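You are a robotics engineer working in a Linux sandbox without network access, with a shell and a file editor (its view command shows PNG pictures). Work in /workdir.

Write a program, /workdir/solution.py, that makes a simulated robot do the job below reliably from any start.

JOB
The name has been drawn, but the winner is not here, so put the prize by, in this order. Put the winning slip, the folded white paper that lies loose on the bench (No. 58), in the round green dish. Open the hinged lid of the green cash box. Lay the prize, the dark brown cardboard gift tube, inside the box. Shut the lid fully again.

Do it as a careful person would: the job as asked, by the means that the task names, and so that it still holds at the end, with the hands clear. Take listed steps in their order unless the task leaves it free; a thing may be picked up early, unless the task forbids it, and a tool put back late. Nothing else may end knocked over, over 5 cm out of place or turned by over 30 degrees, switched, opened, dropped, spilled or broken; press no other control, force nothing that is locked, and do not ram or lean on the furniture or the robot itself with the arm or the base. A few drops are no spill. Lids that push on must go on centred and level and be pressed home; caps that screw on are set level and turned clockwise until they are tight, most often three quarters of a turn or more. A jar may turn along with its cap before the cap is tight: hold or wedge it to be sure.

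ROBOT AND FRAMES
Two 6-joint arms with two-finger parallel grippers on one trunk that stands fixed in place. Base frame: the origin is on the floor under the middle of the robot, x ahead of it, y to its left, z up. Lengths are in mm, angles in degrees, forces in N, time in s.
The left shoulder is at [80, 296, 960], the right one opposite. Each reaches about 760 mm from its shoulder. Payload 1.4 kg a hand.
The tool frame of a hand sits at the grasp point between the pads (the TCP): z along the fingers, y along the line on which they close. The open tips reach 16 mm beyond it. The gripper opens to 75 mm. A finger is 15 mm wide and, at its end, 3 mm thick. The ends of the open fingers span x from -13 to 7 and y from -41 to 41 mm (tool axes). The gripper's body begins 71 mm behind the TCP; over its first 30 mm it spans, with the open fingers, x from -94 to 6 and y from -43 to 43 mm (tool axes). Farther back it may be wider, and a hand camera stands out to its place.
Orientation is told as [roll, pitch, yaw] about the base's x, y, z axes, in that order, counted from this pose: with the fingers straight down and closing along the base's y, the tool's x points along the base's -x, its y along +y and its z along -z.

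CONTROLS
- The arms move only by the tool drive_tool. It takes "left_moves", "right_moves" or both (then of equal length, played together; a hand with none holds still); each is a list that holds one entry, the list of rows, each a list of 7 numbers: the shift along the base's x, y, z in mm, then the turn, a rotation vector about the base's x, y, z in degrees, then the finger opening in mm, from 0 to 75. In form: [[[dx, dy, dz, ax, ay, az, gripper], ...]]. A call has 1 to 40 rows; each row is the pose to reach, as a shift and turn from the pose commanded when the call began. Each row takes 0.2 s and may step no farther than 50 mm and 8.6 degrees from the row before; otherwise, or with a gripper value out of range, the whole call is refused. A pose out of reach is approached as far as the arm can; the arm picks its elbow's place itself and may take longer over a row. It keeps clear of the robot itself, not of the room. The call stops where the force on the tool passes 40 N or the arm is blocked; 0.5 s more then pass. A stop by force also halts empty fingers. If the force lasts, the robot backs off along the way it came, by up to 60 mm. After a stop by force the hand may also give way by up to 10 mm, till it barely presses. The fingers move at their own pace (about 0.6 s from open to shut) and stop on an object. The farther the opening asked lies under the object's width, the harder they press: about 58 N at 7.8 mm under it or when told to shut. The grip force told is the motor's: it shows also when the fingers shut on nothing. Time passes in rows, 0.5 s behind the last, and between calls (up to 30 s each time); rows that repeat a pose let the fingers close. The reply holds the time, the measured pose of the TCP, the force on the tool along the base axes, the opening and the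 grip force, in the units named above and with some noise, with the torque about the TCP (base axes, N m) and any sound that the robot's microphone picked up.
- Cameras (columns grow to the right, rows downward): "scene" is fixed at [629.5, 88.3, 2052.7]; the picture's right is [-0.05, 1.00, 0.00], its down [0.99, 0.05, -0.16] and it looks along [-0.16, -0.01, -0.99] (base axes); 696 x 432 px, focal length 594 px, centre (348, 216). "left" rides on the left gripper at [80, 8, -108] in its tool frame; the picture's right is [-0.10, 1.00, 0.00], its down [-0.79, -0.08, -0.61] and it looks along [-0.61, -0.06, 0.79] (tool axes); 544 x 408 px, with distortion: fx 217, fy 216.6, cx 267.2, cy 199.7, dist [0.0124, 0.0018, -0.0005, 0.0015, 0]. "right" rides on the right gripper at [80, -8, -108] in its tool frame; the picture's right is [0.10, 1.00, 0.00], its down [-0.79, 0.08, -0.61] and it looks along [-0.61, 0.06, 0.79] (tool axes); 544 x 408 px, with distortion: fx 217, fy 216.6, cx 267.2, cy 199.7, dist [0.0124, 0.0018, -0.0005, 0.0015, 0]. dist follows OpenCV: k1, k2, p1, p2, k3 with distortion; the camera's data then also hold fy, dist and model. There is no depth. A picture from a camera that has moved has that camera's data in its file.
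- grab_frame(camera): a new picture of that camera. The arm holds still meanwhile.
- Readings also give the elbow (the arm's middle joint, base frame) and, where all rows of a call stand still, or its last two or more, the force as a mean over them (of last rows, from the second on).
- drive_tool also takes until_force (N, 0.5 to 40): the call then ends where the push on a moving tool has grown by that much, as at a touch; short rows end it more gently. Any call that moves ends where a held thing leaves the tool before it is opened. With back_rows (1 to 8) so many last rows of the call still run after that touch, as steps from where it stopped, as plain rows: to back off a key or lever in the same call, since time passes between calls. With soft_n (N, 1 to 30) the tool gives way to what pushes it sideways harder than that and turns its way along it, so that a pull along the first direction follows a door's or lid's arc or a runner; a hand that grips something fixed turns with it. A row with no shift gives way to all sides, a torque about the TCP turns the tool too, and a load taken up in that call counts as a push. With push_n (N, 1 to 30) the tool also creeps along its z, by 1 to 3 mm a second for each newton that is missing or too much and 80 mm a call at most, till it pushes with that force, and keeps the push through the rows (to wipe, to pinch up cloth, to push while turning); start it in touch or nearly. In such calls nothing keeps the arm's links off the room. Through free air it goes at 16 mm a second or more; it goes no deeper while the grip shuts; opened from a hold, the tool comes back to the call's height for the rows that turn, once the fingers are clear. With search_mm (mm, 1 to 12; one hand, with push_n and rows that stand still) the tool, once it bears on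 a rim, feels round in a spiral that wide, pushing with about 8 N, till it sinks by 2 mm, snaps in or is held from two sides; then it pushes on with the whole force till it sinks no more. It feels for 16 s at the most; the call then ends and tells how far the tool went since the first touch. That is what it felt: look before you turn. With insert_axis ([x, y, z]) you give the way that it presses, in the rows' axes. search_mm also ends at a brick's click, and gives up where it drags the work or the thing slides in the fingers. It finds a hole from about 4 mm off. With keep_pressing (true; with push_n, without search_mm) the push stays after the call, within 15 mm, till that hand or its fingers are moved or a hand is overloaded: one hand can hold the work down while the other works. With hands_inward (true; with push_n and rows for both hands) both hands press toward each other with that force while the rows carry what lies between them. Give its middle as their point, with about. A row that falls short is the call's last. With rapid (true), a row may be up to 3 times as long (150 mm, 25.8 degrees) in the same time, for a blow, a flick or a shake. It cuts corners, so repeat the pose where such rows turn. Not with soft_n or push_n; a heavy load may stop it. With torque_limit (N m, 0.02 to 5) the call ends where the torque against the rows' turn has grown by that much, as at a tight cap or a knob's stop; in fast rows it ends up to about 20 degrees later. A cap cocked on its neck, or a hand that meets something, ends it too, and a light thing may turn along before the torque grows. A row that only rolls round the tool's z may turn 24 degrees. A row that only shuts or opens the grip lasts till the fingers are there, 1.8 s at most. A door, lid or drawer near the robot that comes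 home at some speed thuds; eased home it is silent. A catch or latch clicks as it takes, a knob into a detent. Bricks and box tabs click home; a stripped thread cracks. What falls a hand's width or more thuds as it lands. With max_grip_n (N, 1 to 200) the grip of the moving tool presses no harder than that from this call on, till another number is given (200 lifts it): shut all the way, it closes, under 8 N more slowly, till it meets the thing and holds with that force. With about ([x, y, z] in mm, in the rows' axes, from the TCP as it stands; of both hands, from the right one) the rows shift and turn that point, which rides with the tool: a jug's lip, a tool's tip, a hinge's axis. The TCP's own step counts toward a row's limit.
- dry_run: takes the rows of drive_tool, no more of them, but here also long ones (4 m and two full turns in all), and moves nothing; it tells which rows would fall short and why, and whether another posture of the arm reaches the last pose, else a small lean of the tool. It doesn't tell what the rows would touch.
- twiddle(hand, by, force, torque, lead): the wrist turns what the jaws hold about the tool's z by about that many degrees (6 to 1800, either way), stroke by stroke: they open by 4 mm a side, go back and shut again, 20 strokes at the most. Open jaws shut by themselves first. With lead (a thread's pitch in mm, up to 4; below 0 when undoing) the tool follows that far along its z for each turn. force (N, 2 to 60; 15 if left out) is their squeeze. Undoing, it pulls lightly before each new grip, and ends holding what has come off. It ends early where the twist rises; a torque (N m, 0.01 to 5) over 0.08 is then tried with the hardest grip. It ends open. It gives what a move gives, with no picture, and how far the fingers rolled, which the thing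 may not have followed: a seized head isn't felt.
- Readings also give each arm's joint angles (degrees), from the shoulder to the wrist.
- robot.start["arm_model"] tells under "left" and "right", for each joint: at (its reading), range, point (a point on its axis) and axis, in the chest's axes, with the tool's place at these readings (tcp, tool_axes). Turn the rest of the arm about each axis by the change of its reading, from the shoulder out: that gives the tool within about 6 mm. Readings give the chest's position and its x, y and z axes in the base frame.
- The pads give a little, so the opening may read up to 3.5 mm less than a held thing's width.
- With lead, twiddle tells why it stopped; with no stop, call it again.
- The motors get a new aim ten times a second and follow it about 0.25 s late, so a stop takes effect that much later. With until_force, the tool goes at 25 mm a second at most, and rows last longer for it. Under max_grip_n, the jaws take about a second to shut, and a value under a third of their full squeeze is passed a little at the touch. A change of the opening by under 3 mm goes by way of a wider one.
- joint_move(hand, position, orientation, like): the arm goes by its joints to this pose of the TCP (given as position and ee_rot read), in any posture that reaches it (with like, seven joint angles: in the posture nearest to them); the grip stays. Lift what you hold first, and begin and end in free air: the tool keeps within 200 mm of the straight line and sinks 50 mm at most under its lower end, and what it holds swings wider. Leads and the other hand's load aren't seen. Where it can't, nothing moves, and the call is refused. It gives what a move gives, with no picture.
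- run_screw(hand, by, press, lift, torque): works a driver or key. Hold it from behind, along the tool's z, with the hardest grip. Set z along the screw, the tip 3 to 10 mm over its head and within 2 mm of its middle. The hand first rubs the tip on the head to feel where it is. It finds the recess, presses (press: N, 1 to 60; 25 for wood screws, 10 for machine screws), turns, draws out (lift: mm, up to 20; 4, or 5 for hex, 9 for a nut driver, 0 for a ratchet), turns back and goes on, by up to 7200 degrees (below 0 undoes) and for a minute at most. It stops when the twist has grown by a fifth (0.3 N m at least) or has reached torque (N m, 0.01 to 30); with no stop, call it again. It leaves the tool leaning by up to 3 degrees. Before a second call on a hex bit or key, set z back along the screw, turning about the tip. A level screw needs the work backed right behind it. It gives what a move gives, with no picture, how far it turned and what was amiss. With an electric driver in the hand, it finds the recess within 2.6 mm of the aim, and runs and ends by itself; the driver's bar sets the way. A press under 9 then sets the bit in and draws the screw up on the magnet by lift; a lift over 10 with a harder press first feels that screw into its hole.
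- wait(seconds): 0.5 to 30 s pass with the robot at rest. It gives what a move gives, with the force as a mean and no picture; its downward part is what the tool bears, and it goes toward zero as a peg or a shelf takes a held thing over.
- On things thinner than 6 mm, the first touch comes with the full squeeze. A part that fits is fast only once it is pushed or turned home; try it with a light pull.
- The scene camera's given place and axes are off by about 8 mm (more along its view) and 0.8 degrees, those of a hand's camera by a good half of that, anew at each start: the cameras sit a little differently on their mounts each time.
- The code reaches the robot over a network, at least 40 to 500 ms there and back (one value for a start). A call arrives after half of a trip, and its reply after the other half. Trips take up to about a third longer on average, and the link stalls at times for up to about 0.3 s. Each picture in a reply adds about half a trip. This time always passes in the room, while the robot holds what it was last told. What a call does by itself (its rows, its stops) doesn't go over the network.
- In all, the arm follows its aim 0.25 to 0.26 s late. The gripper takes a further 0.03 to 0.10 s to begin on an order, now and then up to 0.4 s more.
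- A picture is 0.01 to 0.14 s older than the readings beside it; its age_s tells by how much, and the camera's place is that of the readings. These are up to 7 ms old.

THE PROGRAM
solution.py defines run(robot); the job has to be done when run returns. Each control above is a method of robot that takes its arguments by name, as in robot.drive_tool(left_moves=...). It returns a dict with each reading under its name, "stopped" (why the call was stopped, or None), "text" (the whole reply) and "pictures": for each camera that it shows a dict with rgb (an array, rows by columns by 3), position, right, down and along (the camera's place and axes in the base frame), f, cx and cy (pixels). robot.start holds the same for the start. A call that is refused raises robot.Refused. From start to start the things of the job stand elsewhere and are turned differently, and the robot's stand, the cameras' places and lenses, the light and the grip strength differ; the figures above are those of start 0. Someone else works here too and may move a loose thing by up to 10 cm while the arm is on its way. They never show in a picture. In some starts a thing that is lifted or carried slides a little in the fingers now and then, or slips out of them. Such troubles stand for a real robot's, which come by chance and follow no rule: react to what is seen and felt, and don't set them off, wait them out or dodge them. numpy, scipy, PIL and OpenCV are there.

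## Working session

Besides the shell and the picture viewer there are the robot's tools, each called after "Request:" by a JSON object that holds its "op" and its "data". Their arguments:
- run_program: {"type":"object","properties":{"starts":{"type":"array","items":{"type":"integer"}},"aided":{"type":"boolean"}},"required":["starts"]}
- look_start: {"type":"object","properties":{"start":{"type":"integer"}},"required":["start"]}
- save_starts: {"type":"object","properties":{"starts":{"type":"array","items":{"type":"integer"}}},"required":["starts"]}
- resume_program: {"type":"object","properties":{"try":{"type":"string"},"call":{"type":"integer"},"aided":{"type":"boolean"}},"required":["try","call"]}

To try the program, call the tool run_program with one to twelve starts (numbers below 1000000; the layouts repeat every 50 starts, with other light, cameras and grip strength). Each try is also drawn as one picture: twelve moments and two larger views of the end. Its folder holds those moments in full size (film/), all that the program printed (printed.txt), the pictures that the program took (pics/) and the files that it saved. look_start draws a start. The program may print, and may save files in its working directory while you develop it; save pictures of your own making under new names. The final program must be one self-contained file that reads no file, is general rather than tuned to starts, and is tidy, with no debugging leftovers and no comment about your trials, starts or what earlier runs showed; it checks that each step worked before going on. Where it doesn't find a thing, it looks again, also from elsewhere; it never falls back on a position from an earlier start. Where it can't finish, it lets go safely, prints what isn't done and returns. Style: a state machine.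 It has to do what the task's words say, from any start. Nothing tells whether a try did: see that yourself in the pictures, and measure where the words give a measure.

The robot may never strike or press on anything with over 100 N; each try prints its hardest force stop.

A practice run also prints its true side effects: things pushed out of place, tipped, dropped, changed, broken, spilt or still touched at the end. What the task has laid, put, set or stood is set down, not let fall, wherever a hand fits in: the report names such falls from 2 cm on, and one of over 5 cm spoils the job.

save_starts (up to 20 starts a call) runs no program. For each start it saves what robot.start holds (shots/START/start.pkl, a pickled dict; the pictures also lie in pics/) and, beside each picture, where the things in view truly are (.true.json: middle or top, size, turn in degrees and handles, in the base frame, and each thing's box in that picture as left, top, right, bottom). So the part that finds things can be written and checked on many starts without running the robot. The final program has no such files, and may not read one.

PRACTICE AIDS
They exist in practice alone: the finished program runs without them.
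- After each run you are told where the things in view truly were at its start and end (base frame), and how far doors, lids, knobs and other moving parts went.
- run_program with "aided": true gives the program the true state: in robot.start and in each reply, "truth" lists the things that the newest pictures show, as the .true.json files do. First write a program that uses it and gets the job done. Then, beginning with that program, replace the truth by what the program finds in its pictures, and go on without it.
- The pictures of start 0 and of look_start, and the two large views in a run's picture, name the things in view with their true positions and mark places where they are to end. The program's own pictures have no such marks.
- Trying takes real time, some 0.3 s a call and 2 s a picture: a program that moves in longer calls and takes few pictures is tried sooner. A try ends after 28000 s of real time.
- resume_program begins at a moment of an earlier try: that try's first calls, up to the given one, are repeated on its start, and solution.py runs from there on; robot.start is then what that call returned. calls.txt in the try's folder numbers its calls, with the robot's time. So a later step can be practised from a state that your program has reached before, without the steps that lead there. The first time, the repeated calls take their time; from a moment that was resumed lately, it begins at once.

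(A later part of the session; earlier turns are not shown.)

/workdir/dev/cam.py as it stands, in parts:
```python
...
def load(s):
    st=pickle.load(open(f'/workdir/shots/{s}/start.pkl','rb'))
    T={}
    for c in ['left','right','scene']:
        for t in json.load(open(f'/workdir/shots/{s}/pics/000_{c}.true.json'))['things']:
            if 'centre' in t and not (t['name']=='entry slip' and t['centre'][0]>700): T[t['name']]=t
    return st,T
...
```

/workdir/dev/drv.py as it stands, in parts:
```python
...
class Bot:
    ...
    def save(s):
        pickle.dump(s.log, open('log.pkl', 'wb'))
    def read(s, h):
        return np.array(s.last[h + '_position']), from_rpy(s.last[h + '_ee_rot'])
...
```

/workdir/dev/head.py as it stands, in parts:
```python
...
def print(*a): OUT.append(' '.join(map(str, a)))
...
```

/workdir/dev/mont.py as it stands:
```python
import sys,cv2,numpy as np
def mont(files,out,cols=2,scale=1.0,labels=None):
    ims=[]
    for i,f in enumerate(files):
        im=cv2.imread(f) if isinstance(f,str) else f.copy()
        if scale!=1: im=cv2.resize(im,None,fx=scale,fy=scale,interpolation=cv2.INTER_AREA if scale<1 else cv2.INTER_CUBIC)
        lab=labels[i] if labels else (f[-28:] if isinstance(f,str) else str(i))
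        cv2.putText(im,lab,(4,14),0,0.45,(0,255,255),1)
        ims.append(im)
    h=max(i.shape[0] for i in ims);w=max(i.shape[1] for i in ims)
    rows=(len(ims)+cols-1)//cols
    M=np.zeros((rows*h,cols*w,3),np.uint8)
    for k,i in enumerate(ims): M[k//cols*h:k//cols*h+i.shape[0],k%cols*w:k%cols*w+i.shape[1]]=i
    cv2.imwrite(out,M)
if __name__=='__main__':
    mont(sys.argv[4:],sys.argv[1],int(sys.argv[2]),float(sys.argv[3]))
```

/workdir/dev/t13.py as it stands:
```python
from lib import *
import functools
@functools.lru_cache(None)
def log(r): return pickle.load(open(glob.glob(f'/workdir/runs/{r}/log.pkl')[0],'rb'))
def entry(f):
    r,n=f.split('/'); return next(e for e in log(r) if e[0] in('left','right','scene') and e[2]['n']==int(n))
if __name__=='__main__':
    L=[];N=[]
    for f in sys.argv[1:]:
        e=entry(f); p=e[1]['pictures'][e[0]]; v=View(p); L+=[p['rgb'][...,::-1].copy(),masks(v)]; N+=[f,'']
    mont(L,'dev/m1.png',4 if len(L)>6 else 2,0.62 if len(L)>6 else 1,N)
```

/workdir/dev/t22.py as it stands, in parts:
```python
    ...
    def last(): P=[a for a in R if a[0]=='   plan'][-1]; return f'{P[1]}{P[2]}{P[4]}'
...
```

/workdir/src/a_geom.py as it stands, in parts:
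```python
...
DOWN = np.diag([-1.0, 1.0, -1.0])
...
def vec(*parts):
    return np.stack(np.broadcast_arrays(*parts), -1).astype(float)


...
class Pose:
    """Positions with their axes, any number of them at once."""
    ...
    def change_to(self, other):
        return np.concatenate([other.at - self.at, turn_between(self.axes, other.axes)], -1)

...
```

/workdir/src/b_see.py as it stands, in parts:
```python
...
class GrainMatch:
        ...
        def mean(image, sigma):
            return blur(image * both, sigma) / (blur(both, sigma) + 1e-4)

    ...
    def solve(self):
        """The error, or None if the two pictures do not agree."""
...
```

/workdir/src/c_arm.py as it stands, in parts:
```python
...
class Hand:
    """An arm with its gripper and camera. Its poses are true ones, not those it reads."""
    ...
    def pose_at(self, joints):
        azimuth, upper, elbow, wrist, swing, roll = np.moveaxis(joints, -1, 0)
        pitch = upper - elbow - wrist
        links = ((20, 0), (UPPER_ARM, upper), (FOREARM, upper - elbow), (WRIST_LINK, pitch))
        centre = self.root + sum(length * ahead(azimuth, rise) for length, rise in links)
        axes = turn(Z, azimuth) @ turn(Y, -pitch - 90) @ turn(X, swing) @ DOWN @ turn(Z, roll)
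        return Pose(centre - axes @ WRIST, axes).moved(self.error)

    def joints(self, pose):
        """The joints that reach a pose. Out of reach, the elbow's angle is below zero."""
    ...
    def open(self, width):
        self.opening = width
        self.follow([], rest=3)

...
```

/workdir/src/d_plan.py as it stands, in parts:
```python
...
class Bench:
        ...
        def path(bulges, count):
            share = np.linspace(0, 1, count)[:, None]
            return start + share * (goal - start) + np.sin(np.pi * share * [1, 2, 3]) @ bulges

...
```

```bash
cd /workdir && cat src/e_job.py | head -420
```

```text
# ----------------------------------------------------------------- the job

PARKED = np.array([50.0, 122, 100, 85, 0, 0])
LOOKOUTS = [np.array([azimuth, 95.0, 76, 85, 0, 0]) for azimuth in (-20, -45, 10)]
BOX_SHIFTS = sorted((vec(x, y, 0) for x in range(-160, 41, 40) for y in range(-100, 101, 50)),
                    key=np.linalg.norm)
LID_CHOICES = (ByHandle, FAIR), (ByTab, TIGHT), (ByHandle, TIGHT), (ByHandleAslant, 0), (ByTab, 0)
BOX_DRAG, LID_PRESS = 7.0, 3.0  # N
MOST_SETBACKS, MOST_STEPS = 12, 120


class Job:
    """The state machine: each state does one step and gives the next state."""

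    def __init__(self, robot):
        self.robot = robot
        self.hands = [Hand(robot, name) for name in ('left', 'right')]
        self.scene = View(robot.start['pictures']['scene'])
        self.bench = Bench(self.scene)
        self.spots = self.bench.spots
        self.hand = self.way_out = None
        self.thing = self.transfer = self.target = self.box_goal = self.at_first = None
        self.slip_in_dish = self.tube_in_box = self.lid_home = False
        self.doubted, self.vain_lifts = [], 0

    def run(self):
        state, setbacks = self.get_ready, 0
        for _ in range(MOST_STEPS):
            trace('STATE', state.__name__)  #DEV
            try:
                state = state()
            except (Setback, self.robot.Refused) as trouble:
                print(f'Setback in {state.__name__}: {trouble}')
                state, setbacks = self.recover, setbacks + 1
            if state is None:
                print('Done: the slip is in the dish and the tube is shut in the box.')
                return
            if setbacks > MOST_SETBACKS:
                break
        self.give_up()

    # States

    def get_ready(self):
        """Raise the arms over the bench and learn how far off their readings are."""
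        for hand in self.hands:
            if hand.pose.at[2] < BENCH + 100:
                hand.follow([hand.pose.turned(Y, -15).raised(BENCH + 115 - hand.pose.at[2])], rest=0)
            hand.swing(np.linspace(hand.joints(hand.pose), hand.mirrored(LOOKOUTS[0]), 400))
            hand.look(self.scene)
            hand.swing(np.linspace(hand.joints(hand.pose), hand.mirrored(PARKED), 400))
        return self.survey

    def survey(self):
        """Look at the bench with the arms out of the way."""
        self.park()
        self.map_bench()
        self.at_first = self.at_first or self.bench.imagined(0.0)
        return self.choose

    def choose(self):
        if not self.slip_in_dish:
            return self.plan_slip
        if not self.tube_in_box:
            return self.plan_tube if self.bench.lid else self.make_room
        if self.bench.lid:
            return self.shut_lid
        if not self.lid_home:
            return self.press_lid
        self.box_goal = self.at_first.spots['box']
        return self.slide_box if apart(self.spots['box'], self.box_goal) > 25 else None

    def plan_slip(self):
        self.thing, self.target = WINNING_SLIP, 'dish'
        sites = Site(self.spots['slip']), target_site('dish', self.spots['dish'])
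        self.transfer = plan_transfer(self.bench, WINNING_SLIP, self.hands, sites)
        if not self.transfer:
            self.doubted.append(self.spots.pop('slip'))
            raise Setback('no hand can carry the slip to the dish')
        return self.pick

    def plan_tube(self):
        self.thing, self.target = GIFT_TUBE, 'box'
        sites = Site(self.spots['tube']), target_site('box', self.spots['box'])
        self.transfer = plan_transfer(self.bench, GIFT_TUBE, self.hands, sites)
        return self.pick if self.transfer else self.shut_lid

    def make_room(self):
        """Move the tube or the box if the lid could not be opened or the tube not pass it."""
        tube = self.spots['tube']
        for least, shift in product((2 * TIGHT, TIGHT, 0), BOX_SHIFTS):
            spot = plan_tube_spot(self.bench, self.hands, shift, least + 4 * shift.any())
            trace('   shift', shift, spot)  #DEV
            if spot is tube:
                self.box_goal = self.spots['box'] + shift
                return self.slide_box if shift.any() else self.open_lid
            if spot is not None:
                self.thing, self.target = GIFT_TUBE, 'bench'
                self.transfer = plan_transfer(self.bench, GIFT_TUBE, self.hands, (Site(tube), Site(spot)))
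                if self.transfer:
                    return self.pick
        raise Setback('no hand can carry the tube to the box')

    def pick(self):
        thing, (hand, grip, (planned, _), (slant, _)) = self.thing, self.transfer
        hand.opening = thing.opening
        view = self.travel(hand, thing.grip_pose(planned, *grip, *slant).raised(HOVER))
        seen = thing.find(view, near(planned, 90), strictness=0.7)
        trace('   seen', seen, 'planned', planned)  #DEV
        if seen is None or apart(seen, planned) > 25:
            self.doubted.append(self.spots.pop(thing.name))
            raise Setback(f'the {thing.name} is not where it was')
        self.note(thing.name, seen)
        spot = vec(*seen[:2], planned[2] + wrapped(seen[2] - planned[2], 180))
        pose = thing.grip_pose(spot, *grip, *slant)
        room = self.bench.room(hand, pose, thing.opening, self.bench.lid, thing.name, touching=True)
        if room < -2 or abs(spot[2] - planned[2]) > 25:
            return self.choose
        self.way_out = pose.raised(HOVER)
        hand.ease(pose.raised([42, 12, 0]))
        hand.close(thing.force)
        balls = np.array(thing.balls)
        hand.load = np.c_[pose.inward(placed(spot, balls[:, :3])), balls[:, 3]]
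        del self.spots[thing.name]
        self.withdraw()
        self.check_hold()
        return self.lay

    def lay(self):
        hand, thing, target = self.hand, self.thing, self.target
        site = target_site(target, self.spots.get(target, self.transfer.spots[1]))
        plan = plan_transfer(self.bench, thing, [hand], [site], self.transfer.grip)
        if not plan:
            raise Setback(f'the {thing.name} cannot be laid there')
        pose = thing.grip_pose(plan.spots[0], *plan.grip, *plan.slants[0]).raised(site.floor)
        view = self.travel(hand, pose.raised(HOVER))
        self.check_hold()
        if self.has_moved(target, view):
            return self.lay
        self.way_out = pose.raised(HOVER)
        hand.ease(pose.raised([55, 30, 10, 0]))
        hand.open(thing.release)
        self.withdraw()
        spot = thing.find(hand.look(self.scene), near(plan.spots[0], 60), strictness=0.7)
        if spot is None:
            hand.close(thing.force)
            if self.feels_load():
                return self.lay
        else:
            self.note(thing.name, spot)
        hand.load = NO_LOAD
        return self.survey

    def open_lid(self):
        """A lid that twice will not open may be hinged at its other side."""
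        if self.vain_lifts == 2:
            self.vain_lifts = 0
            for spots in (self.spots, self.at_first.spots):
                spots['box'] = spots['box'] + (0, 0, 180)
            return self.choose
        hand, track = self.reach_lid(plan_lid(self.bench, self.hands, LID_CHOICES))
        self.lid_home = False
        self.vain_lifts += 1
        self.sweep(track, 0, track.pinched_from)
        self.pinch_lid(track)
        self.sweep(track, track.pinched_from, WIDE_OPEN)
        hand.open(track.opening)
        self.withdraw()
        return self.survey

    def shut_lid(self):
        hand, track = self.reach_lid(plan_lid(self.bench, self.hands, LID_CHOICES))
        self.pinch_lid(track)
        hand.heard_click = False
        self.sweep(track, WIDE_OPEN, track.pinched_from)
        if not track.pinched_from:
            self.press(track)
        hand.open(track.opening)
        self.sweep(track, track.pinched_from, track.lowest)
        self.withdraw()
        self.lid_home = hand.heard_click
        return self.survey

    def press_lid(self):
        """Press on a lid whose catch was not heard to take."""
        hand, track = self.reach_lid(plan_lid(self.bench, self.hands, LID_CHOICES))
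        self.press(track)
        self.lid_home = hand.pose.at[2] < track.pose(track.pressed).at[2] + 12
        self.withdraw()
        return self.survey

    def slide_box(self):
        hand, here, there = self.reach_lid(plan_slide(self.bench, self.hands, self.box_goal))
        self.pinch_lid(here)
        self.way_out = None
        change = here.pose(0.0).change_to(there.pose(0.0))
        hand.ease(hand.pose.moved(np.outer([0.5, 0.85, 1], change)), BOX_DRAG * unit(change[:3]))
        hand.follow([hand.pose])
        hand.open(there.opening)
        self.spots['box'], self.way_out = there.box, there.pose(0.0, STAND_OFF)
        self.withdraw()
        return self.survey

    def recover(self):
        """Get clear after a setback; what is still held goes back onto the bench."""
        if self.hand and self.feels_load():
            self.withdraw()
            self.target = 'bench'
            self.transfer = self.transfer._replace(spots=self.transfer.spots[:1] * 2)
            return self.lay
        if self.hand:
            self.let_go()
            with suppress(Setback):
                self.locate_box(self.look_from_above())
        return self.survey

    def give_up(self):
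        for step in (self.set_down, self.let_go, self.park) if self.hand else ():
            with suppress(Setback, self.robot.Refused):
                step()
        for done, step in ((self.slip_in_dish, 'the slip is not in the dish'),
                           (self.tube_in_box, 'the tube is not in the box'),
                           (self.lid_home, 'the lid has not been shut over the tube')):
            if not done:
                print(f'Not done: {step}.')

    # Seeing

    def look_from_above(self):
        self.scene = View(self.robot.grab_frame(camera='scene')['pictures']['scene'])
        for hand in self.hands:
            centres, radii, _ = hand.balls(hand.pose, hand.reading('opening'))
            self.scene.hide(centres, radii + 15)
        return copy.copy(self.scene)

    def map_bench(self):
        view = self.look_from_above()
        box, lid = self.locate_box(view)
        known = view.hidden | grown(view.outline(box_shape(lid), box), 2)
        view.hidden = view.hidden | known & ~(view.outline(BOX_MOUTH, box) & (lid > 0))
        wanted = [('dish', find_dish, DISH)]
        wanted += [('tube', find_tube, TUBE)] * (not self.tube_in_box)
        wanted += [('slip', find_slip, SLIP)] * (not self.slip_in_dish)
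        for name, find, shape in wanted:
            spot = self.spots.get(name)
            if spot is None or view.hidden[view.outline(shape, spot)].mean() < 0.25:
                spot = self.seek(name, find, view)
            self.note(name, spot)
            known |= view.outline(shape, self.spots[name])
        view.hidden = grown(known, 4)
        self.bench.map_clutter(view)
        trace('   spots', self.spots, self.bench.lid)  #DEV

    def locate_box(self, view):
        box, lid = find_box(view, self.spots.get('box'), (0.0, WIDE_OPEN))
        self.note('box', box)
        self.bench.lid = lid
        if lid:
            self.vain_lifts = -np.inf
        return box, lid

    def may_lie(self, name, point, around=None):
        """Whether a thing can lie at this point: on the bench and within a hand's view around a spot."""
        if around is not None and apart(point, around) > 130:
            return False
        if name != 'tube' and slab(within(self.spots['box'], point), (0, 0), (83, 124)) < 0:
            return False
        if name == 'tube' and self.at_first and not self.at_first.bare_around(point):
            return False
        if name == 'slip' and not self.thing and apart(point, self.spots['dish']) < 60:
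            return False
        return 5 < point[0] - self.bench.edge < 400 and abs(point[1]) < 620

    def seek(self, name, find, view):
        """Search the scene picture, doubted spots last, and then with the hands' cameras."""
        for shunned in (self.doubted, []):
            spot = find(view, lambda at: self.may_lie(name, at) and all(apart(at, s) > 25 for s in shunned))
            if spot is not None:
                return spot
        for posture, hand in product(LOOKOUTS, self.hands):
            pose = hand.pose_at(hand.mirrored(posture))
            if self.bench.room(hand, pose, hand.opening, self.bench.lid) > AMPLE:
                spot = find(self.travel(hand, pose), partial(self.may_lie, name))
                self.park()
                if spot is not None:
                    return spot
        return None

    def note(self, name, spot):
        if spot is None:
            raise Setback(f'the {name} is not seen')
        self.spots[name] = spot
        if name == 'slip':
            self.slip_in_dish = apart(placed(spot, 7 * X), self.spots['dish']) < 45
        elif name == 'tube':
            self.tube_in_box = (abs(within(self.spots['box'], placed(spot, TUBE[0]))) < (90, 131, 99)).all()

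    def has_moved(self, name, view):
        """Look whether the dish or the box still stands where it stood."""
        if name == 'bench':
            return False
        before = self.spots[name]
        if name == 'dish':
            spot = find_dish(view, near(before, 150))
            self.note(name, find_dish(self.look_from_above(), near(before, 150)) if spot is None else spot)
            trace('   dish again', self.spots[name], before)  #DEV
            return apart(self.spots[name], before) > 10
        self.note(name, find_box(self.look_from_above(), before, [self.bench.lid])[0])
        trace('   box again', self.spots[name], before)  #DEV
        return (abs(self.spots[name] - before) > (5, 5, 3)).any()

    def feels_load(self):
        thinnest, widest = self.thing.widths if self.thing else (0, 0)
        return len(self.hand.load) and not self.hand.opening and thinnest < self.hand.reading('opening') < widest

    def check_hold(self):
        if not self.feels_load():
            raise Setback(f'the {self.thing.name} is not in the hand')

    # Moving

    def park(self):
        if self.hand:
            self.hand.swing(self.bench.route(self.hand, self.hand.mirrored(PARKED)))
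            self.hand = None

    def travel(self, hand, pose):
        if hand is not self.hand:
            self.park()
        self.hand = hand
        hand.swing(self.bench.route(hand, hand.joints(pose)))
        return hand.look(self.scene)

    def withdraw(self):
        way_out, self.way_out = self.way_out, None
        if way_out:
            self.hand.follow([way_out], step=12)

    def set_down(self):
        hand = self.hand
        if self.feels_load() and hand.pose.at[0] > self.bench.edge + 30:
            self.way_out = hand.pose
            hand.follow([hand.pose.raised(BENCH + 25 - hand.pose.at[2])], step=8, until_force=15)

    def let_go(self):
        self.hand.load = NO_LOAD
        self.hand.open(max(self.hand.opening, 50))
        self.hand.reset_aim()
        self.withdraw()

    def reach_lid(self, plan):
        """Bring the planned hand to the lid; gives the plan back."""
        if not plan:
            raise Setback('no hand can reach the lid')
        hand, track = plan[:2]
        lid, hand.opening = self.bench.lid, track.opening
        if self.has_moved('box', self.travel(hand, track.pose(lid, STAND_OFF))):
            raise Setback('the box is not where it was')
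        self.way_out = track.pose(lid, STAND_OFF)
        hand.ease(track.approach(lid))
        return plan

    def pinch_lid(self, track):
        self.hand.open(track.opening - 20)
        if not 2.5 < self.hand.close(track.force) < 20:
            raise Setback('the fingers missed the lid')

    def sweep(self, track, first, last):
        """Follow the track between two angles of the lid, bearing its weight."""
        if first != last:
            self.way_out = None
            lids = np.linspace(first, last, int(abs(last - first) / 3) + 2)
            weights = vec(0, 0, track.lid_weight * np.cos(np.radians(np.minimum(lids, 90))))
            self.hand.follow(self.hand.exerting(track.pose(lids), weights), step=15)
            self.way_out, self.bench.lid = track.pose(last, STAND_OFF), last

    def press(self, track):
        pose = track.pose(track.pressed)
        self.hand.follow([self.hand.exerting(pose, -LID_PRESS * Z)], step=10, rest=2)
        self.hand.follow([pose], step=10)


def run(robot):
    Job(robot).run()
```

```bash
cd /workdir && cat src/e_job.py | tail -n +421; cat dev/head.py dev/mk.sh dev/p.sh dev/q.sh
```

```text
# DEV
import pickle, time
np.set_printoptions(precision=1, suppress=True, linewidth=220)
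LOG = []
import builtins
OUT = []
def print(*a): OUT.append(' '.join(map(str, a)))
def trace(*a):
    print(*a)
    if a[0] == 'STATE': LOG.append(('state', a[1]))
def trace_move(h, aim, n):
    rep = h.reply
    extra = [l for l in rep['text'].split('\n') if not l.startswith(('t:', 'left_', 'right_', 'chest', 'left joints', 'right joints'))]
    print(f'{Spy.n:3d}', h.name[0], 't', rep['t'], 'rows', n, 'aim', aim.at.round(), 'err', h.pose.at - aim.at, turn_between(aim.axes, h.pose.axes), 'F', h.reading('force').round(),
          'open', h.reading('opening'), h.reading('grasp_force'), 'slack', round(slack(h.joints(h.pose))), rep['stopped'] or '', extra or '')
class Spy:
    n = 0
    resumed = False
    def __init__(s, r):
        s.r = r; s.start = r.start; s.Refused = r.Refused
        if len(r.start.get('pictures') or {}) < 3 or r.start['t'] > 1:
            Spy.resumed = True
            rows = [[[0, 0, 0, 0, 0, 0, 75]] * 3]
            s.start = dict(r.drive_tool(left_moves=rows, right_moves=rows))
            s.start['pictures'] = {c: r.grab_frame(camera=c)['pictures'][c] for c in ('left', 'right', 'scene')}
            Spy.n = 4
        LOG.append(('start', s.start))
    def drive_tool(s, **k):
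        rep = s.r.drive_tool(**k); Spy.n += 1; LOG.append(('go', rep, k)); return rep
    def grab_frame(s, camera):
        rep = s.r.grab_frame(camera=camera); Spy.n += 1
        j = Spy.job
        LOG.append((camera, rep, dict(n=Spy.n, spots=dict(j.spots), lid=j.bench.lid, edge=j.bench.edge, hands={h.name: {k: v for k, v in vars(h).items() if k not in ('robot', 'aim')} for h in j.hands})))
        T = [(t['name'], t.get('now', t.get('centre')), t.get('yaw', t.get('pivot'))) for t in rep.get('truth') or [] if t['name'] in ('cash box lid', 'gift tube', 'entry slip', 'green dish') and t.get('centre', [0])[0] < 780]
        print(f'{Spy.n:3d}', 'grab', camera, *T)
        return rep
def run(robot):
    t = time.process_time()
    try:
        Spy.job = Job(Spy(robot)); Spy.job.slip_in_dish = Spy.resumed; Spy.job.run()
    finally:
        print('cpu', time.process_time() - t)
        open('trace.txt', 'w').write('\n'.join(OUT) + '\n')
        builtins.print('\n'.join(l for l in OUT if l.startswith(('Setback', 'Done', 'Not done'))))
        pickle.dump(LOG, open('log.pkl', 'wb'))
MOST_SETBACKS, MOST_STEPS = 3, 36
cd /workdir; cat src/*.py dev/head.py $@ > solution.py
# compact print of a run
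sed -E "s/\('green dish'[^)]*\)//; s/np.float(64|32)//g; s/array//g; s/\.0([],)])/\1/g; s/'entry slip'/S/; s/'cash box lid'/L/; s/'gift tube'/T/; s/, None//g; s/ +/ /g; s/\[ /[/g" runs/$1/trace.txt
# q.sh RUN STATEREGEX : lines of these states only, compact
sh dev/p.sh $1 | awk -v pat="$2" '/^STATE/{f=($2 ~ pat)} f' | grep -vE "rated|lid fits|route| off| again|grab scene" | awk '/ plan /{n++; if(n>1) next} !/ plan /{n=0} 1' | sed -E 's/\(S, \[[^]]*\]\) //; s/ t [0-9.]+ rows/ n/' | cut -c1-170
```

```bash
cd /workdir && sh dev/q.sh 020_start58 'open_lid|slide_box|make_room' | head -120; ls runs/020_start58 runs/020_start58/pics | head -80
```

```text
STATE make_room
 plan ['right', 'ByHandle', 90] [-30. 80. 5.3 0.4] 3.2 4.9
 shift [0. 0. 0.] None
 plan ['right', 'ByHandle', 90] [-30. 73.8 0.7 0.4] 9.2 10.7
 shift [-40. 0. 0.] [411.9 341.1 -33.5]
STATE slide_box
 plan ['left', -90] [-0. 29.9 19.9 0.4] 12.4 14.0
 26 l n 26 aim [515. 154. 1048.] err [-0.3 4. 1.8] [0.2 -0.3 0.8] F [-10. 1. -6.] open 35.9 0.1 slack 8 
 27 grab left (L, -0, [456, 174, 964]) (T, [417, 373, 930], 148)
 match [-11.7 -22.4 -4.4 -0.7 1. 2.5] agreement 0.88 8429
 29 l n 4 aim [525. 154. 1031.] err [-0.3 3.9 3.7] [0.2 0.1 0.4] F [-2. 1. -1.] open 35.9 0.2 slack 11 
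 30 l n 4 aim [532. 150. 1011.] err [-0.1 4.8 4.2] [0.3 -0.2 0.6] F [6. -1. 4.] open 35.9 0.0 slack 16 
 31 l n 2 aim [534. 149. 1003.] err [-0.4 4.8 8.9] [0.2 -0.8 0.7] F [1. 2. 3.] open 35.9 0.0 slack 17 
 32 l n 3 aim [534. 149. 1003.] err [-1.6 3.7 5.7] [-0.1 -0.2 0.6] F [0. 0. 2.] open 16.1 0.0 slack 17 
 33 l n 4 aim [534. 149. 1003.] err [-4.3 3.8 4.1] [-0. 0.4 0.4] F [-1. 0. 1.] open 7.7 57.3 slack 17 
 34 l n 8 aim [468. 150. 993.] err [40.1 2.6 12.9] [0.5 -10. -0.2] F [11. -0. 2.] open 7.7 56.9 slack 19 
 35 l n 3 aim [456. 150. 993.] err [38.3 2.4 12.8] [0.3 -9.5 -0.2] F [9. 1. 4.] open 7.7 57.2 slack 21 
 36 l n 2 aim [452. 150. 994.] err [40.5 2. 12.5] [0.4 -9.6 -0.2] F [9. 1. 2.] open 7.7 56.9 slack 22 
 37 l n 3 aim [492. 152. 1006.] err [2.8 0.5 0.9] [0.1 -0.8 0. ] F [4. -0. 1.] open 7.7 56.7 slack 23 
 38 l n 3 aim [492. 152. 1006.] err [12.8 0.5 5.9] [-0. -3.5 0.2] F [-0. -0. -0.] open 35.5 0.0 slack 26 
 39 l n 5 aim [475. 154. 1048.] err [1.1 1.9 -6.9] [0.2 0.8 -0. ] F [1. 1. -2.] open 36.0 0.1 slack 14 
STATE make_room
 plan ['right', 'ByHandle', 90] [-30. 75.5 0.5 0.3] 8.3 9.8
 shift [0. 0. 0.] [410.9 340.5 147.2]
STATE open_lid
 plan ['right', 'ByHandle', 90] [-30. 75.2 0.9 0.5] 8.2 9.7
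 42 r n 27 aim [498. 112. 1046.] err [0.6 -1.5 12.4] [0.3 -1.1 -0.6] F [4. 2. 4.] open 35.7 0.0 slack 4 
 43 grab right (L, -0, [423, 174, 964]) (T, [417, 373, 930], 148)
 45 r n 3 aim [498. 112. 1026.] err [-1.4 -2.6 -2.7] [-0.7 0.7 -0.5] F [-12. -6. -4.] open 35.7 0.0 slack 15 
 46 r n 3 aim [500. 114. 1012.] err [0.7 -1.5 8.8] [-0. -0.4 -0.7] F [1. -0. 1.] open 35.7 0.1 slack 18 
 47 r n 3 aim [498. 113. 992.] err [3.5 -0.1 12.6] [0.7 -1.8 -0.4] F [-10. -4. -1.] open 35.7 0.1 slack 21 
 48 r n 3 aim [498. 113. 992.] err [0.8 0.3 9.4] [0.6 -1.2 -0. ] F [-3. -1. 1.] open 15.4 0.0 slack 22 
 49 r n 4 aim [498. 113. 992.] err [0.4 -0.1 7.7] [0.3 -0.9 -0.1] F [-5. -4. -0.] open 0.0 44.0 slack 21 
Setback in open_lid: the fingers missed the lid
STATE make_room
 plan ['right', 'ByHandle', 90] [-28.4 77. 1.3 -1.1] 7.0 8.5
 shift [0. 0. 0.] [410.7 340.2 147. ]
STATE open_lid
 plan ['right', 'ByHandle', 90] [-30. 77. 0.9 -0.5] 7.1 8.6
 55 r n 27 aim [503. 114. 1046.] err [9.4 -2. 0. ] [-1.1 -1.3 -2.5] F [8. 5. 4.] open 35.6 0.0 slack 2 
 56 grab right (L, -0, [427, 176, 964]) (T, [417, 373, 930], 148)
 58 r n 3 aim [503. 114. 1026.] err [6.3 -2.3 -11.4] [-1.8 -0.2 -2.3] F [-11. -6. -4.] open 35.6 0.0 slack 15 
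 59 r n 2 aim [497. 117. 1020.] err [8.1 -1.1 -7. ] [-1.3 -1.1 -2.4] F [-6. -3. -2.] open 35.6 0.1 slack 18 
 60 r n 3 aim [495. 115. 1008.] err [8.7 -0.9 -2.5] [-1.1 -1.9 -2.3] F [2. 1. 2.] open 35.6 0.1 slack 20 
 61 r n 3 aim [495. 115. 1008.] err [8.2 -0.8 -2.5] [-1. -1.7 -2.1] F [-1. 0. 2.] open 15.6 0.0 slack 20 
 62 r n 4 aim [495. 115. 1008.] err [8. -0.7 -2.6] [-1. -1.7 -2.1] F [0. -1. 1.] open 0.0 43.9 slack 20 
Setback in open_lid: the fingers missed the lid
STATE make_room
 plan ['right', 'ByHandle', 90] [-30. 77.5 0.2 -0.1] 7.1 8.7
 shift [0. 0. 0.] [409.7 341.2 -31.5]
STATE open_lid
STATE make_room
 plan ['right', 'ByHandle', -90] [30. 80. -0. 11.] -182.8 -180.7
 shift [0. 0. 0.] [409.7 341.2 -31.5]
STATE open_lid
 plan ['right', 'ByHandle', -90] [30. 80. -3.4 11. ] -182.8 -180.7
 68 l n 29 aim [378. 132. 1003.] err [2.3 4.5 3.2] [0.4 0.1 0.2] F [2. 1. 2.] open 59.5 0.0 slack 11 
 69 grab left (L, -0, [427, 176, 964]) (T, [417, 373, 930], 148)
 match [-4.5 -20.2 -1. -1.3 -0.3 1.7] agreement 0.96 11139
 71 l n 3 aim [397. 132. 995.] err [-2.1 2.7 -2.3] [0.3 0.4 -0.1] F [-2. 1. 0.] open 59.5 0.2 slack 11 
 72 l n 3 aim [415. 129. 991.] err [-3.3 1.2 -3.7] [0.3 0.8 -0.1] F [-4. 0. -0.] open 59.5 0.0 slack 13 
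 73 l n 2 aim [423. 131. 990.] err [-2.8 0.6 -3.8] [0.1 0.5 0.1] F [-3. -1. -0.] open 59.5 0.0 slack 13 
 74 l n 26 aim [527. 133. 1131.] err [-2. -0.5 -1.3] [-0.4 0.6 0.1] F [-4. 0. 1.] open 59.5 0.1 slack 3 
 75 l n 3 aim [527. 133. 1131.] err [-1.8 -0.5 -0. ] [-0.5 0.5 0.1] F [-3. 0. 0.] open 39.9 0.0 slack 3 
 76 l n 4 aim [527. 133. 1131.] err [-1.9 -0.8 -0.4] [-0.1 0.2 -0.3] F [-3. -0. 1.] open 0.2 43.8 slack 3 
Setback in open_lid: the fingers missed the lid
STATE make_room
 plan ['right', 'ByHandle', -90] [30. 80. 0. 11.] -182.9 -180.8
 shift [0. 0. 0.] [410.6 340.5 147.2]
STATE open_lid
 plan ['right', 'ByHandle', -90] [30. 80. 1.8 11. ] -182.9 -180.8
 82 l n 26 aim [378. 132. 1003.] err [1.8 -2.3 0.2] [0.4 0. -0.6] F [2. -2. 2.] open 59.5 0.0 slack 11 
 83 grab left (L, -0, [427, 176, 964]) (T, [417, 373, 930], 148)
 match [-4.9 -21.8 -1.1 -1.6 -0.1 1.3] agreement 0.95 10671
 85 l n 4 aim [397. 132. 995.] err [-1.5 1.6 -5.3] [0.4 1.1 0.1] F [-4. -0. -2.] open 59.5 0.0 slack 11 
 86 l n 3 aim [414. 130. 994.] err [-0.4 1.7 -3.8] [0.4 0.6 0.4] F [-3. 0. -1.] open 59.5 0.1 slack 13 
 87 l n 2 aim [420. 130. 990.] err [-1.2 1.7 -3.3] [0.3 0.5 0.2] F [-3. -1. -1.] open 59.5 0.1 slack 13 
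 88 l n 26 aim [526. 132. 1131.] err [0.2 0.2 -1.3] [-0.4 0.3 0.1] F [-4. -0. 1.] open 59.5 0.1 slack 2 
 89 l n 3 aim [526. 132. 1131.] err [0.2 0.1 -1.3] [0. 0.2 -0.1] F [-3. -0. 2.] open 41.5 0.0 slack 2 
 90 l n 4 aim [526. 132. 1131.] err [0.4 0.4 -0.9] [0. 0.1 -0.1] F [-2. 0. -0.] open 0.0 0.4 slack 2 
Setback in open_lid: the fingers missed the lid
 91 l n 3 aim [526. 132. 1131.] err [0.4 0.5 -0.8] [0. 0.1 -0.1] F [-2. 0. -1.] open 49.8 0.1 slack 2 
 92 l n 6 aim [489. 133. 1097.] err [6. 1.8 -3.1] [0.1 0.5 0. ] F [3. 0. -1.] open 49.8 0.1 slack -2 
 93 l n 27 aim [173. 419. 1043.] err [2.9 0.6 -3.4] [-0.3 -0.2 0. ] F [2. -1. -1.] open 49.8 0.1 slack 11 
Not done: the tube is not in the box.
Not done: the lid has not been shut over the tube.
cpu 100.230379211
runs/020_start58:
calls.txt
film
film.png
log.pkl
pics
printed.txt
solution.py
trace.txt

runs/020_start58/pics:
000_left.json
000_left.png
000_right.json
000_right.png
000_scene.json
000_scene.png
002_left.json
002_left.png
006_right.json
006_right.png
009_scene.json
009_scene.png
012_right.json
012_right.png
021_right.json
021_right.png
030_right.json
030_right.png
033_scene.json
033_scene.png
036_left.json
036_left.png
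037_scene.json
037_scene.png
054_scene.json
054_scene.png
057_right.json
057_right.png
058_scene.json
058_scene.png
067_scene.json
067_scene.png
069_scene.json
069_scene.png
072_right.json
072_right.png
073_scene.json
073_scene.png
082_scene.json
082_scene.png
084_scene.json
084_scene.png
087_left.json
087_left.png
088_scene.json
088_scene.png
098_scene.json
098_scene.png
100_scene.json
100_scene.png
103_left.json
103_left.png
104_scene.json
104_scene.png
```

```bash
cd /workdir && sh dev/p.sh 020_start58 | grep -E "match|grab (left|right)|spots" | cut -c1-200; cat runs/020_start58/printed.txt; python3 -c "
from PIL import Image
a=Image.open('runs/020_start58/pics/057_right.png');b=Image.open('runs/020_start58/pics/058_scene.png')
c=Image.new('RGB',(544+696,432));c.paste(a,(0,0));c.paste(b,(544,0));c.save('dev/m1.png')"; cat dev/lib.py; cat dev/t21.py
```

```text
 2 grab left (S, [382, -30, 918]) (L, -0, [456, 174, 964]) (T, [417, 373, 930], 148)
 match [-6.3 -25.6 -4.5 -0.9 -0.2 2.6] agreement 0.99 13355
 5 grab right (S, [382, -30, 918]) (L, -0, [456, 174, 964]) (T, [417, 373, 930], 148)
 match [-6.2 -11. 3.9 4.9 -2.6 -4.1] agreement 0.98 11978
 spots {'box': ([532.7, 150. , -1.4]), 'dish': ([452.7, -158. , 69.9]), 'tube': ([412. , 341.4, -33.3]), 'slip': ([382.1, -52.6, 159.3])} 0.0
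 9 grab right (S, [382, -30, 918]) (L, -0, [456, 174, 964]) (T, [417, 373, 930], 148)
 match [-13.7 -12.1 -0.6 3.7 -0.8 -4.7] agreement 0.95 10996
 16 grab right (S, [463, -128, 1001]) (L, -0, [456, 174, 964]) (T, [417, 373, 930], 148)
 match [-9. -11.4 2.6 4.6 -2.2 -4. ] agreement 0.92 10910
 23 grab right (S, [459, -132, 924]) (L, -0, [456, 174, 964]) (T, [417, 373, 930], 148)
 match [-8.6 -12.5 1.8 4.4 -2.4 -4.4] agreement 0.93 11368
 spots {'box': ([532.8, 150.1, -1.4]), 'dish': ([454.5, -157.1, 171.3]), 'tube': ([411.9, 341.1, -33.5]), 'slip': ([452.2, -138.8, -68.1])} 0.0
 27 grab left (S, [459, -132, 924]) (L, -0, [456, 174, 964]) (T, [417, 373, 930], 148)
 match [-11.7 -22.4 -4.4 -0.7 1. 2.5] agreement 0.88 8429
 spots {'box': ([499.6, 150.1, -1.3]), 'dish': ([454.1, -157.2, 147.2]), 'tube': ([410.9, 340.5, 147.2]), 'slip': ([452.2, -138.8, -68.1])} 0.0
 43 grab right (S, [459, -132, 924]) (L, -0, [423, 174, 964]) (T, [417, 373, 930], 148)
 spots {'box': ([503.8, 152.8, -0.7]), 'dish': ([452.6, -158.5, -178.4]), 'tube': ([410.7, 340.2, 147. ]), 'slip': ([452.2, -138.8, -68.1])} 0.0
 56 grab right (S, [459, -132, 924]) (L, -0, [427, 176, 964]) (T, [417, 373, 930], 148)
 spots {'box': ([503.8, 152.8, -0.6]), 'dish': ([454. , -157.4, -67. ]), 'tube': ([409.7, 341.2, -31.5]), 'slip': ([452.2, -138.8, -68.1])} 0.0
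 69 grab left (S, [459, -132, 924]) (L, -0, [427, 176, 964]) (T, [417, 373, 930], 148)
 match [-4.5 -20.2 -1. -1.3 -0.3 1.7] agreement 0.96 11139
 spots {'box': ([503.8, 152.7, 179.4]), 'dish': ([454. , -157.1, 95.7]), 'tube': ([410.6, 340.5, 147.2]), 'slip': ([452.2, -138.8, -68.1])} 0.0
 83 grab left (S, [459, -132, 924]) (L, -0, [427, 176, 964]) (T, [417, 373, 930], 148)
 match [-4.9 -21.8 -1.1 -1.6 -0.1 1.3] agreement 0.95 10671
Setback in open_lid: the fingers missed the lid
Setback in open_lid: the fingers missed the lid
Setback in open_lid: the fingers missed the lid
Setback in open_lid: the fingers missed the lid
Not done: the tube is not in the box.
Not done: the lid has not been shut over the tube.
import glob, pickle, json, time, sys
for f in sorted(glob.glob('/workdir/src/*.py'))+['/workdir/dev/head.py']:
    exec(compile(open(f).read(), f, 'exec'))
del print
from mont import mont
from cam import load, true_box
def draw(view, items, k=1):
    im=np.uint8(np.clip(view.rgb,0,255))[...,::-1].copy()
    im[view.hidden]=im[view.hidden]//2+np.uint8([60,0,0])
    im=cv2.resize(im,None,fx=k,fy=k,interpolation=cv2.INTER_CUBIC)
    for shape,spot in items:
        if spot is not None:
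            for p in shape: cv2.polylines(im,[cv2.convexHull(np.int32((view.project(placed(spot,p))+.5)*k))],True,(255,0,255),1)
    return im
def pic(path):
    d=json.load(open(path.replace('.png','.json'))); d['rgb']=cv2.imread(path)[...,::-1]; return d
def masks(v):
    m=np.zeros(v.size+(3,),np.uint8)+np.uint8([160,0,160]); m[v.wood]=(90,170,220); m[v.dark]=(30,30,30); m[v.brown]=(0,50,130); m[v.green]=(0,180,0); m[v.white]=255
    m[v.hidden]=m[v.hidden]//2+np.uint8([100,0,0]); return m
# t21.py RUN CALL lid : room along the rows of a call
from t13 import *
import lib
lib.trace=lambda *a:0
run,n,lid=sys.argv[1],int(sys.argv[2]),float(sys.argv[3]); Lg=log(run); calls=[e for e in Lg if e[0] in('go','left','right','scene')]
class Fake: pass
r=Fake(); r.start=Lg[0][1]; j=Job(r); info=[e for e in calls[:n] if e[0]!='go'][-1][2]; j.spots.update(info['spots']); j.bench.bare[:]=500
name=[k for k in calls[n-1][2] if k.endswith('moves')][0][:-6]; h=j.hands[name=='right']; h.error=info['hands'][name]['error']; h.reply=[e for e in calls[:n-1] if e[0]=='go'][-1][1]
rows=np.array(calls[n-1][2][name+'_moves'][0]); rows=np.vstack([np.r_[np.zeros(6),rows[0,6]],rows]); t=np.arange(0,len(rows)-1,.5); F=np.array([np.interp(t,np.arange(len(rows)),c) for c in rows.T]).T
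P=h.pose.moved(F[:,:6]); c,rad,_=h.balls(P,rows[0,6]); g=j.bench.gap(c,lid)-rad
for i in range(len(t)):
    if g[i].min()<45: print(t[i],P.at[i].round(),h.joints(P[i]).round(),g[i].min().round(),g[i].argmin(),'of',len(rad),c[i,g[i].argmin()].round())
```

View /workdir/dev/m1.png

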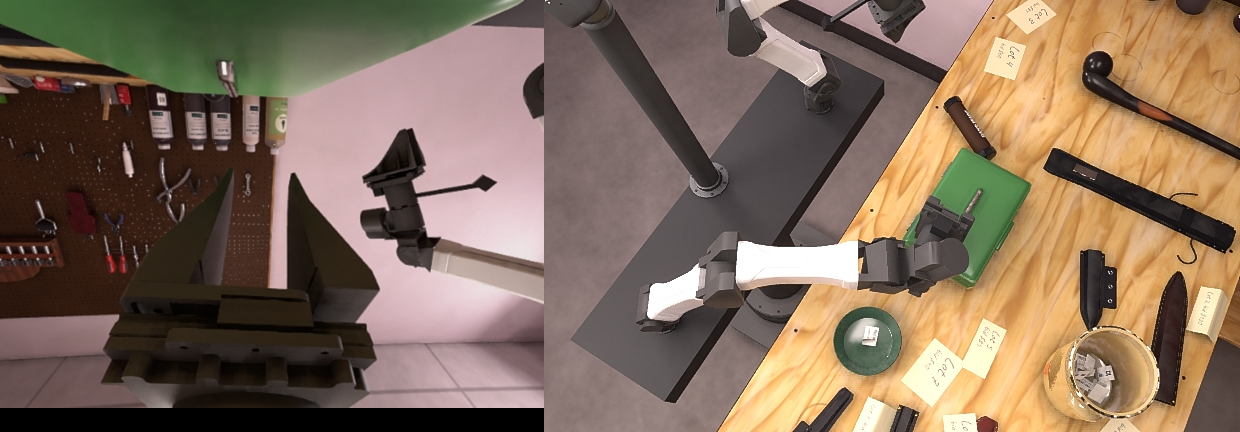

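```bash
cd /workdir && ls runs | tr '\n' ' '; cat dev/t13.py; cat > dev/t30.py <<'EOF'
from lib import *
import re,os
D={}
for run in sorted(os.listdir('/workdir/runs')):
    p=f'/workdir/runs/{run}/'
    if not os.path.exists(p+'trace.txt') or not os.path.exists(p+'log.pkl'): continue
    try: L=pickle.load(open(p+'log.pkl','rb'))
    except Exception as e: print(run,e); continue
    L={e[2]['n']:e for e in L if e[0] in('left','right') and len(e)>2 and 'n' in e[2]}
    lines=open(p+'trace.txt').read().split('\n')
    for a,b in zip(lines,lines[1:]):
        m=re.match(r'\s*(\d+) grab (left|right)',a); k=re.match(r'\s*match \[(.*)\] agreement (\S+) (\d+)',b)
        if m and k and float(k[2])>.7 and int(m[1]) in L:
            e=L[int(m[1])]; n=m[2]; rep=e[2]['hands'][n]['reply']
            D.setdefault((run,n),[]).append((np.array(rep[n+'_position']),np.array(rep[n+'_ee_rot']),np.array(k[1].split(),float),len(e[2]['hands'][n]['load'])))
print(len(D),sum(map(len,D.values())))
pickle.dump(D,open('/workdir/dev/errs.pkl','wb'))
EOF
cd dev && python3 t30.py
```

```text
004_start14 005_start2 006_start2 007_start1 007_start2 008_start14 008_start16 008_start17 008_start18 008_start2 008_start39 009_start16 009_start17 009_start39 010_start16 010_start17 010_start2 011_start16 012_start16 013_start16 014_start16 014_start17 014_start27 014_start44 015_start44 016_start44 017_start44 018_start0 018_start17 018_start27 018_start44 019_start0 019_start16 019_start18 019_start58 019_start59 019_start64 019_start87 019_start96 020_start16 020_start51 020_start53 020_start54 020_start55 020_start56 020_start57 020_start58 020_start60 020_start61 from lib import *
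import functools
@functools.lru_cache(None)
def log(r): return pickle.load(open(glob.glob(f'/workdir/runs/{r}/log.pkl')[0],'rb'))
def entry(f):
    r,n=f.split('/'); return next(e for e in log(r) if e[0] in('left','right','scene') and e[2]['n']==int(n))
if __name__=='__main__':
    L=[];N=[]
    for f in sys.argv[1:]:
        e=entry(f); p=e[1]['pictures'][e[0]]; v=View(p); L+=[p['rgb'][...,::-1].copy(),masks(v)]; N+=[f,'']
    mont(L,'dev/m1.png',4 if len(L)>6 else 2,0.62 if len(L)>6 else 1,N)
76 342
```

```bash
cd /workdir/dev && cat > t31.py <<'EOF'
from lib import *
from scipy.optimize import minimize
D=pickle.load(open('/workdir/dev/errs.pkl','rb'))
def mk(n):
    h=Hand.__new__(Hand); h.side=1 if n=='left' else -1; h.root=vec(60,300*h.side,960); h.error=np.zeros(6); return h
S=[];seen=set()
for (run,n),ms in sorted(D.items())[::-1]:
    key=(run[4:],n)
    if len(ms)<2 or key in seen: continue
    seen.add(key); h=mk(n); seq=[]
    for at,rot,e,load in ms:
        P=Pose(at,Rotation.from_euler('xyz',rot,degrees=True).as_matrix()@DOWN); q=h.joints(P)
        p=h.pose_at(q+0.01*np.eye(7,6)); J=(p[6].change_to(p[:6])/0.01).T
        r=at-[450,0,910]; K=lambda v:np.cross(np.eye(3),v).T*np.pi/180
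        B=np.block([[np.eye(3),K(r)],[np.zeros((3,3)),np.eye(3)]])
        M=np.block([[P.axes,np.zeros((3,3))],[np.zeros((3,3)),P.axes]])
        seq.append((np.hstack([J,B,M]),e,q))
    S.append((run,n,seq))
print(len(S),sum(len(s[2]) for s in S))
def kal(par,ret=False):
    s=np.exp(par); prior=np.r_[s[:6],s[6],s[6],s[7],s[8],s[8],s[8],[s[9]]*3,[s[10]]*3]; Rn=np.diag(np.r_[s[11],s[11],s[12],[s[13]]*3]**2)
    nll=0; out=[]
    for run,n,seq in S:
        x=np.zeros(18); P=np.diag(prior**2); last=None
        for H,e,q in seq:
            C=H@P@H.T+Rn; r=e-H@x; nll+=r@np.linalg.solve(C,r)+np.linalg.slogdet(C)[1]
            if last is not None: out.append((r,e-last[0],abs(q-last[1]).max(),run,n))
            G=P@H.T@np.linalg.inv(C); x=x+G@r; P=P-G@H@P; last=e,q
    return out if ret else nll
p0=np.log([1,1,1,2,2,2,12,3,.5,2,.4,2,2,.5])
r=minimize(kal,p0,method='L-BFGS-B',bounds=[(-4,4)]*14); np.set_printoptions(precision=2); print(np.exp(r.x),r.fun)
o=kal(r.x,True)
for lo,hi in((0,15),(15,50),(50,400)):
    s=[x for x in o if lo<=x[2]<hi]; a=np.array([x[0] for x in s]); b=np.array([x[1] for x in s])
    print(lo,hi,len(s)); print(' model',np.sqrt((a**2).mean(0)),abs(a).max(0)); print(' last ',np.sqrt((b**2).mean(0)),abs(b).max(0))
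print(np.mean([seq[0][1] for _,n,seq in S if n=='left'],0),np.mean([seq[0][1] for _,n,seq in S if n=='right'],0))
EOF
python3 t31.py
```

```text
42 213
[ 0.4   0.24  0.28  1.98  1.22  1.75 12.71  1.55  0.27  0.6   0.28  1.26  0.77  0.28] 1374.5854285322678
0 15 48
 model [1.28 1.67 0.58 0.61 0.12 0.25] [7.04 9.51 2.15 4.09 0.28 1.4 ]
 last  [0.55 1.49 0.58 0.58 0.13 0.28] [1.9 7.6 2.7 3.8 0.4 1.4]
15 50 40
 model [1.87 1.59 1.23 0.38 0.17 0.2 ] [8.23 3.82 3.4  0.96 0.34 0.48]
 last  [2.3  2.95 1.8  0.84 0.71 0.34] [ 7.5 11.3  5.   2.4  1.8  0.8]
50 400 83
 model [1.76 1.92 1.76 0.52 0.42 0.33] [7.51 4.44 7.92 2.18 1.79 1.27]
 last  [4.55 3.56 3.08 1.11 1.03 0.78] [15.6  9.  12.3  4.5  2.8  2.7]
[-1.71 -0.75 -1.04 -0.06 -0.77  0.88] [-0.83  1.45 -1.65 -0.04 -0.15  0.4 ]
```

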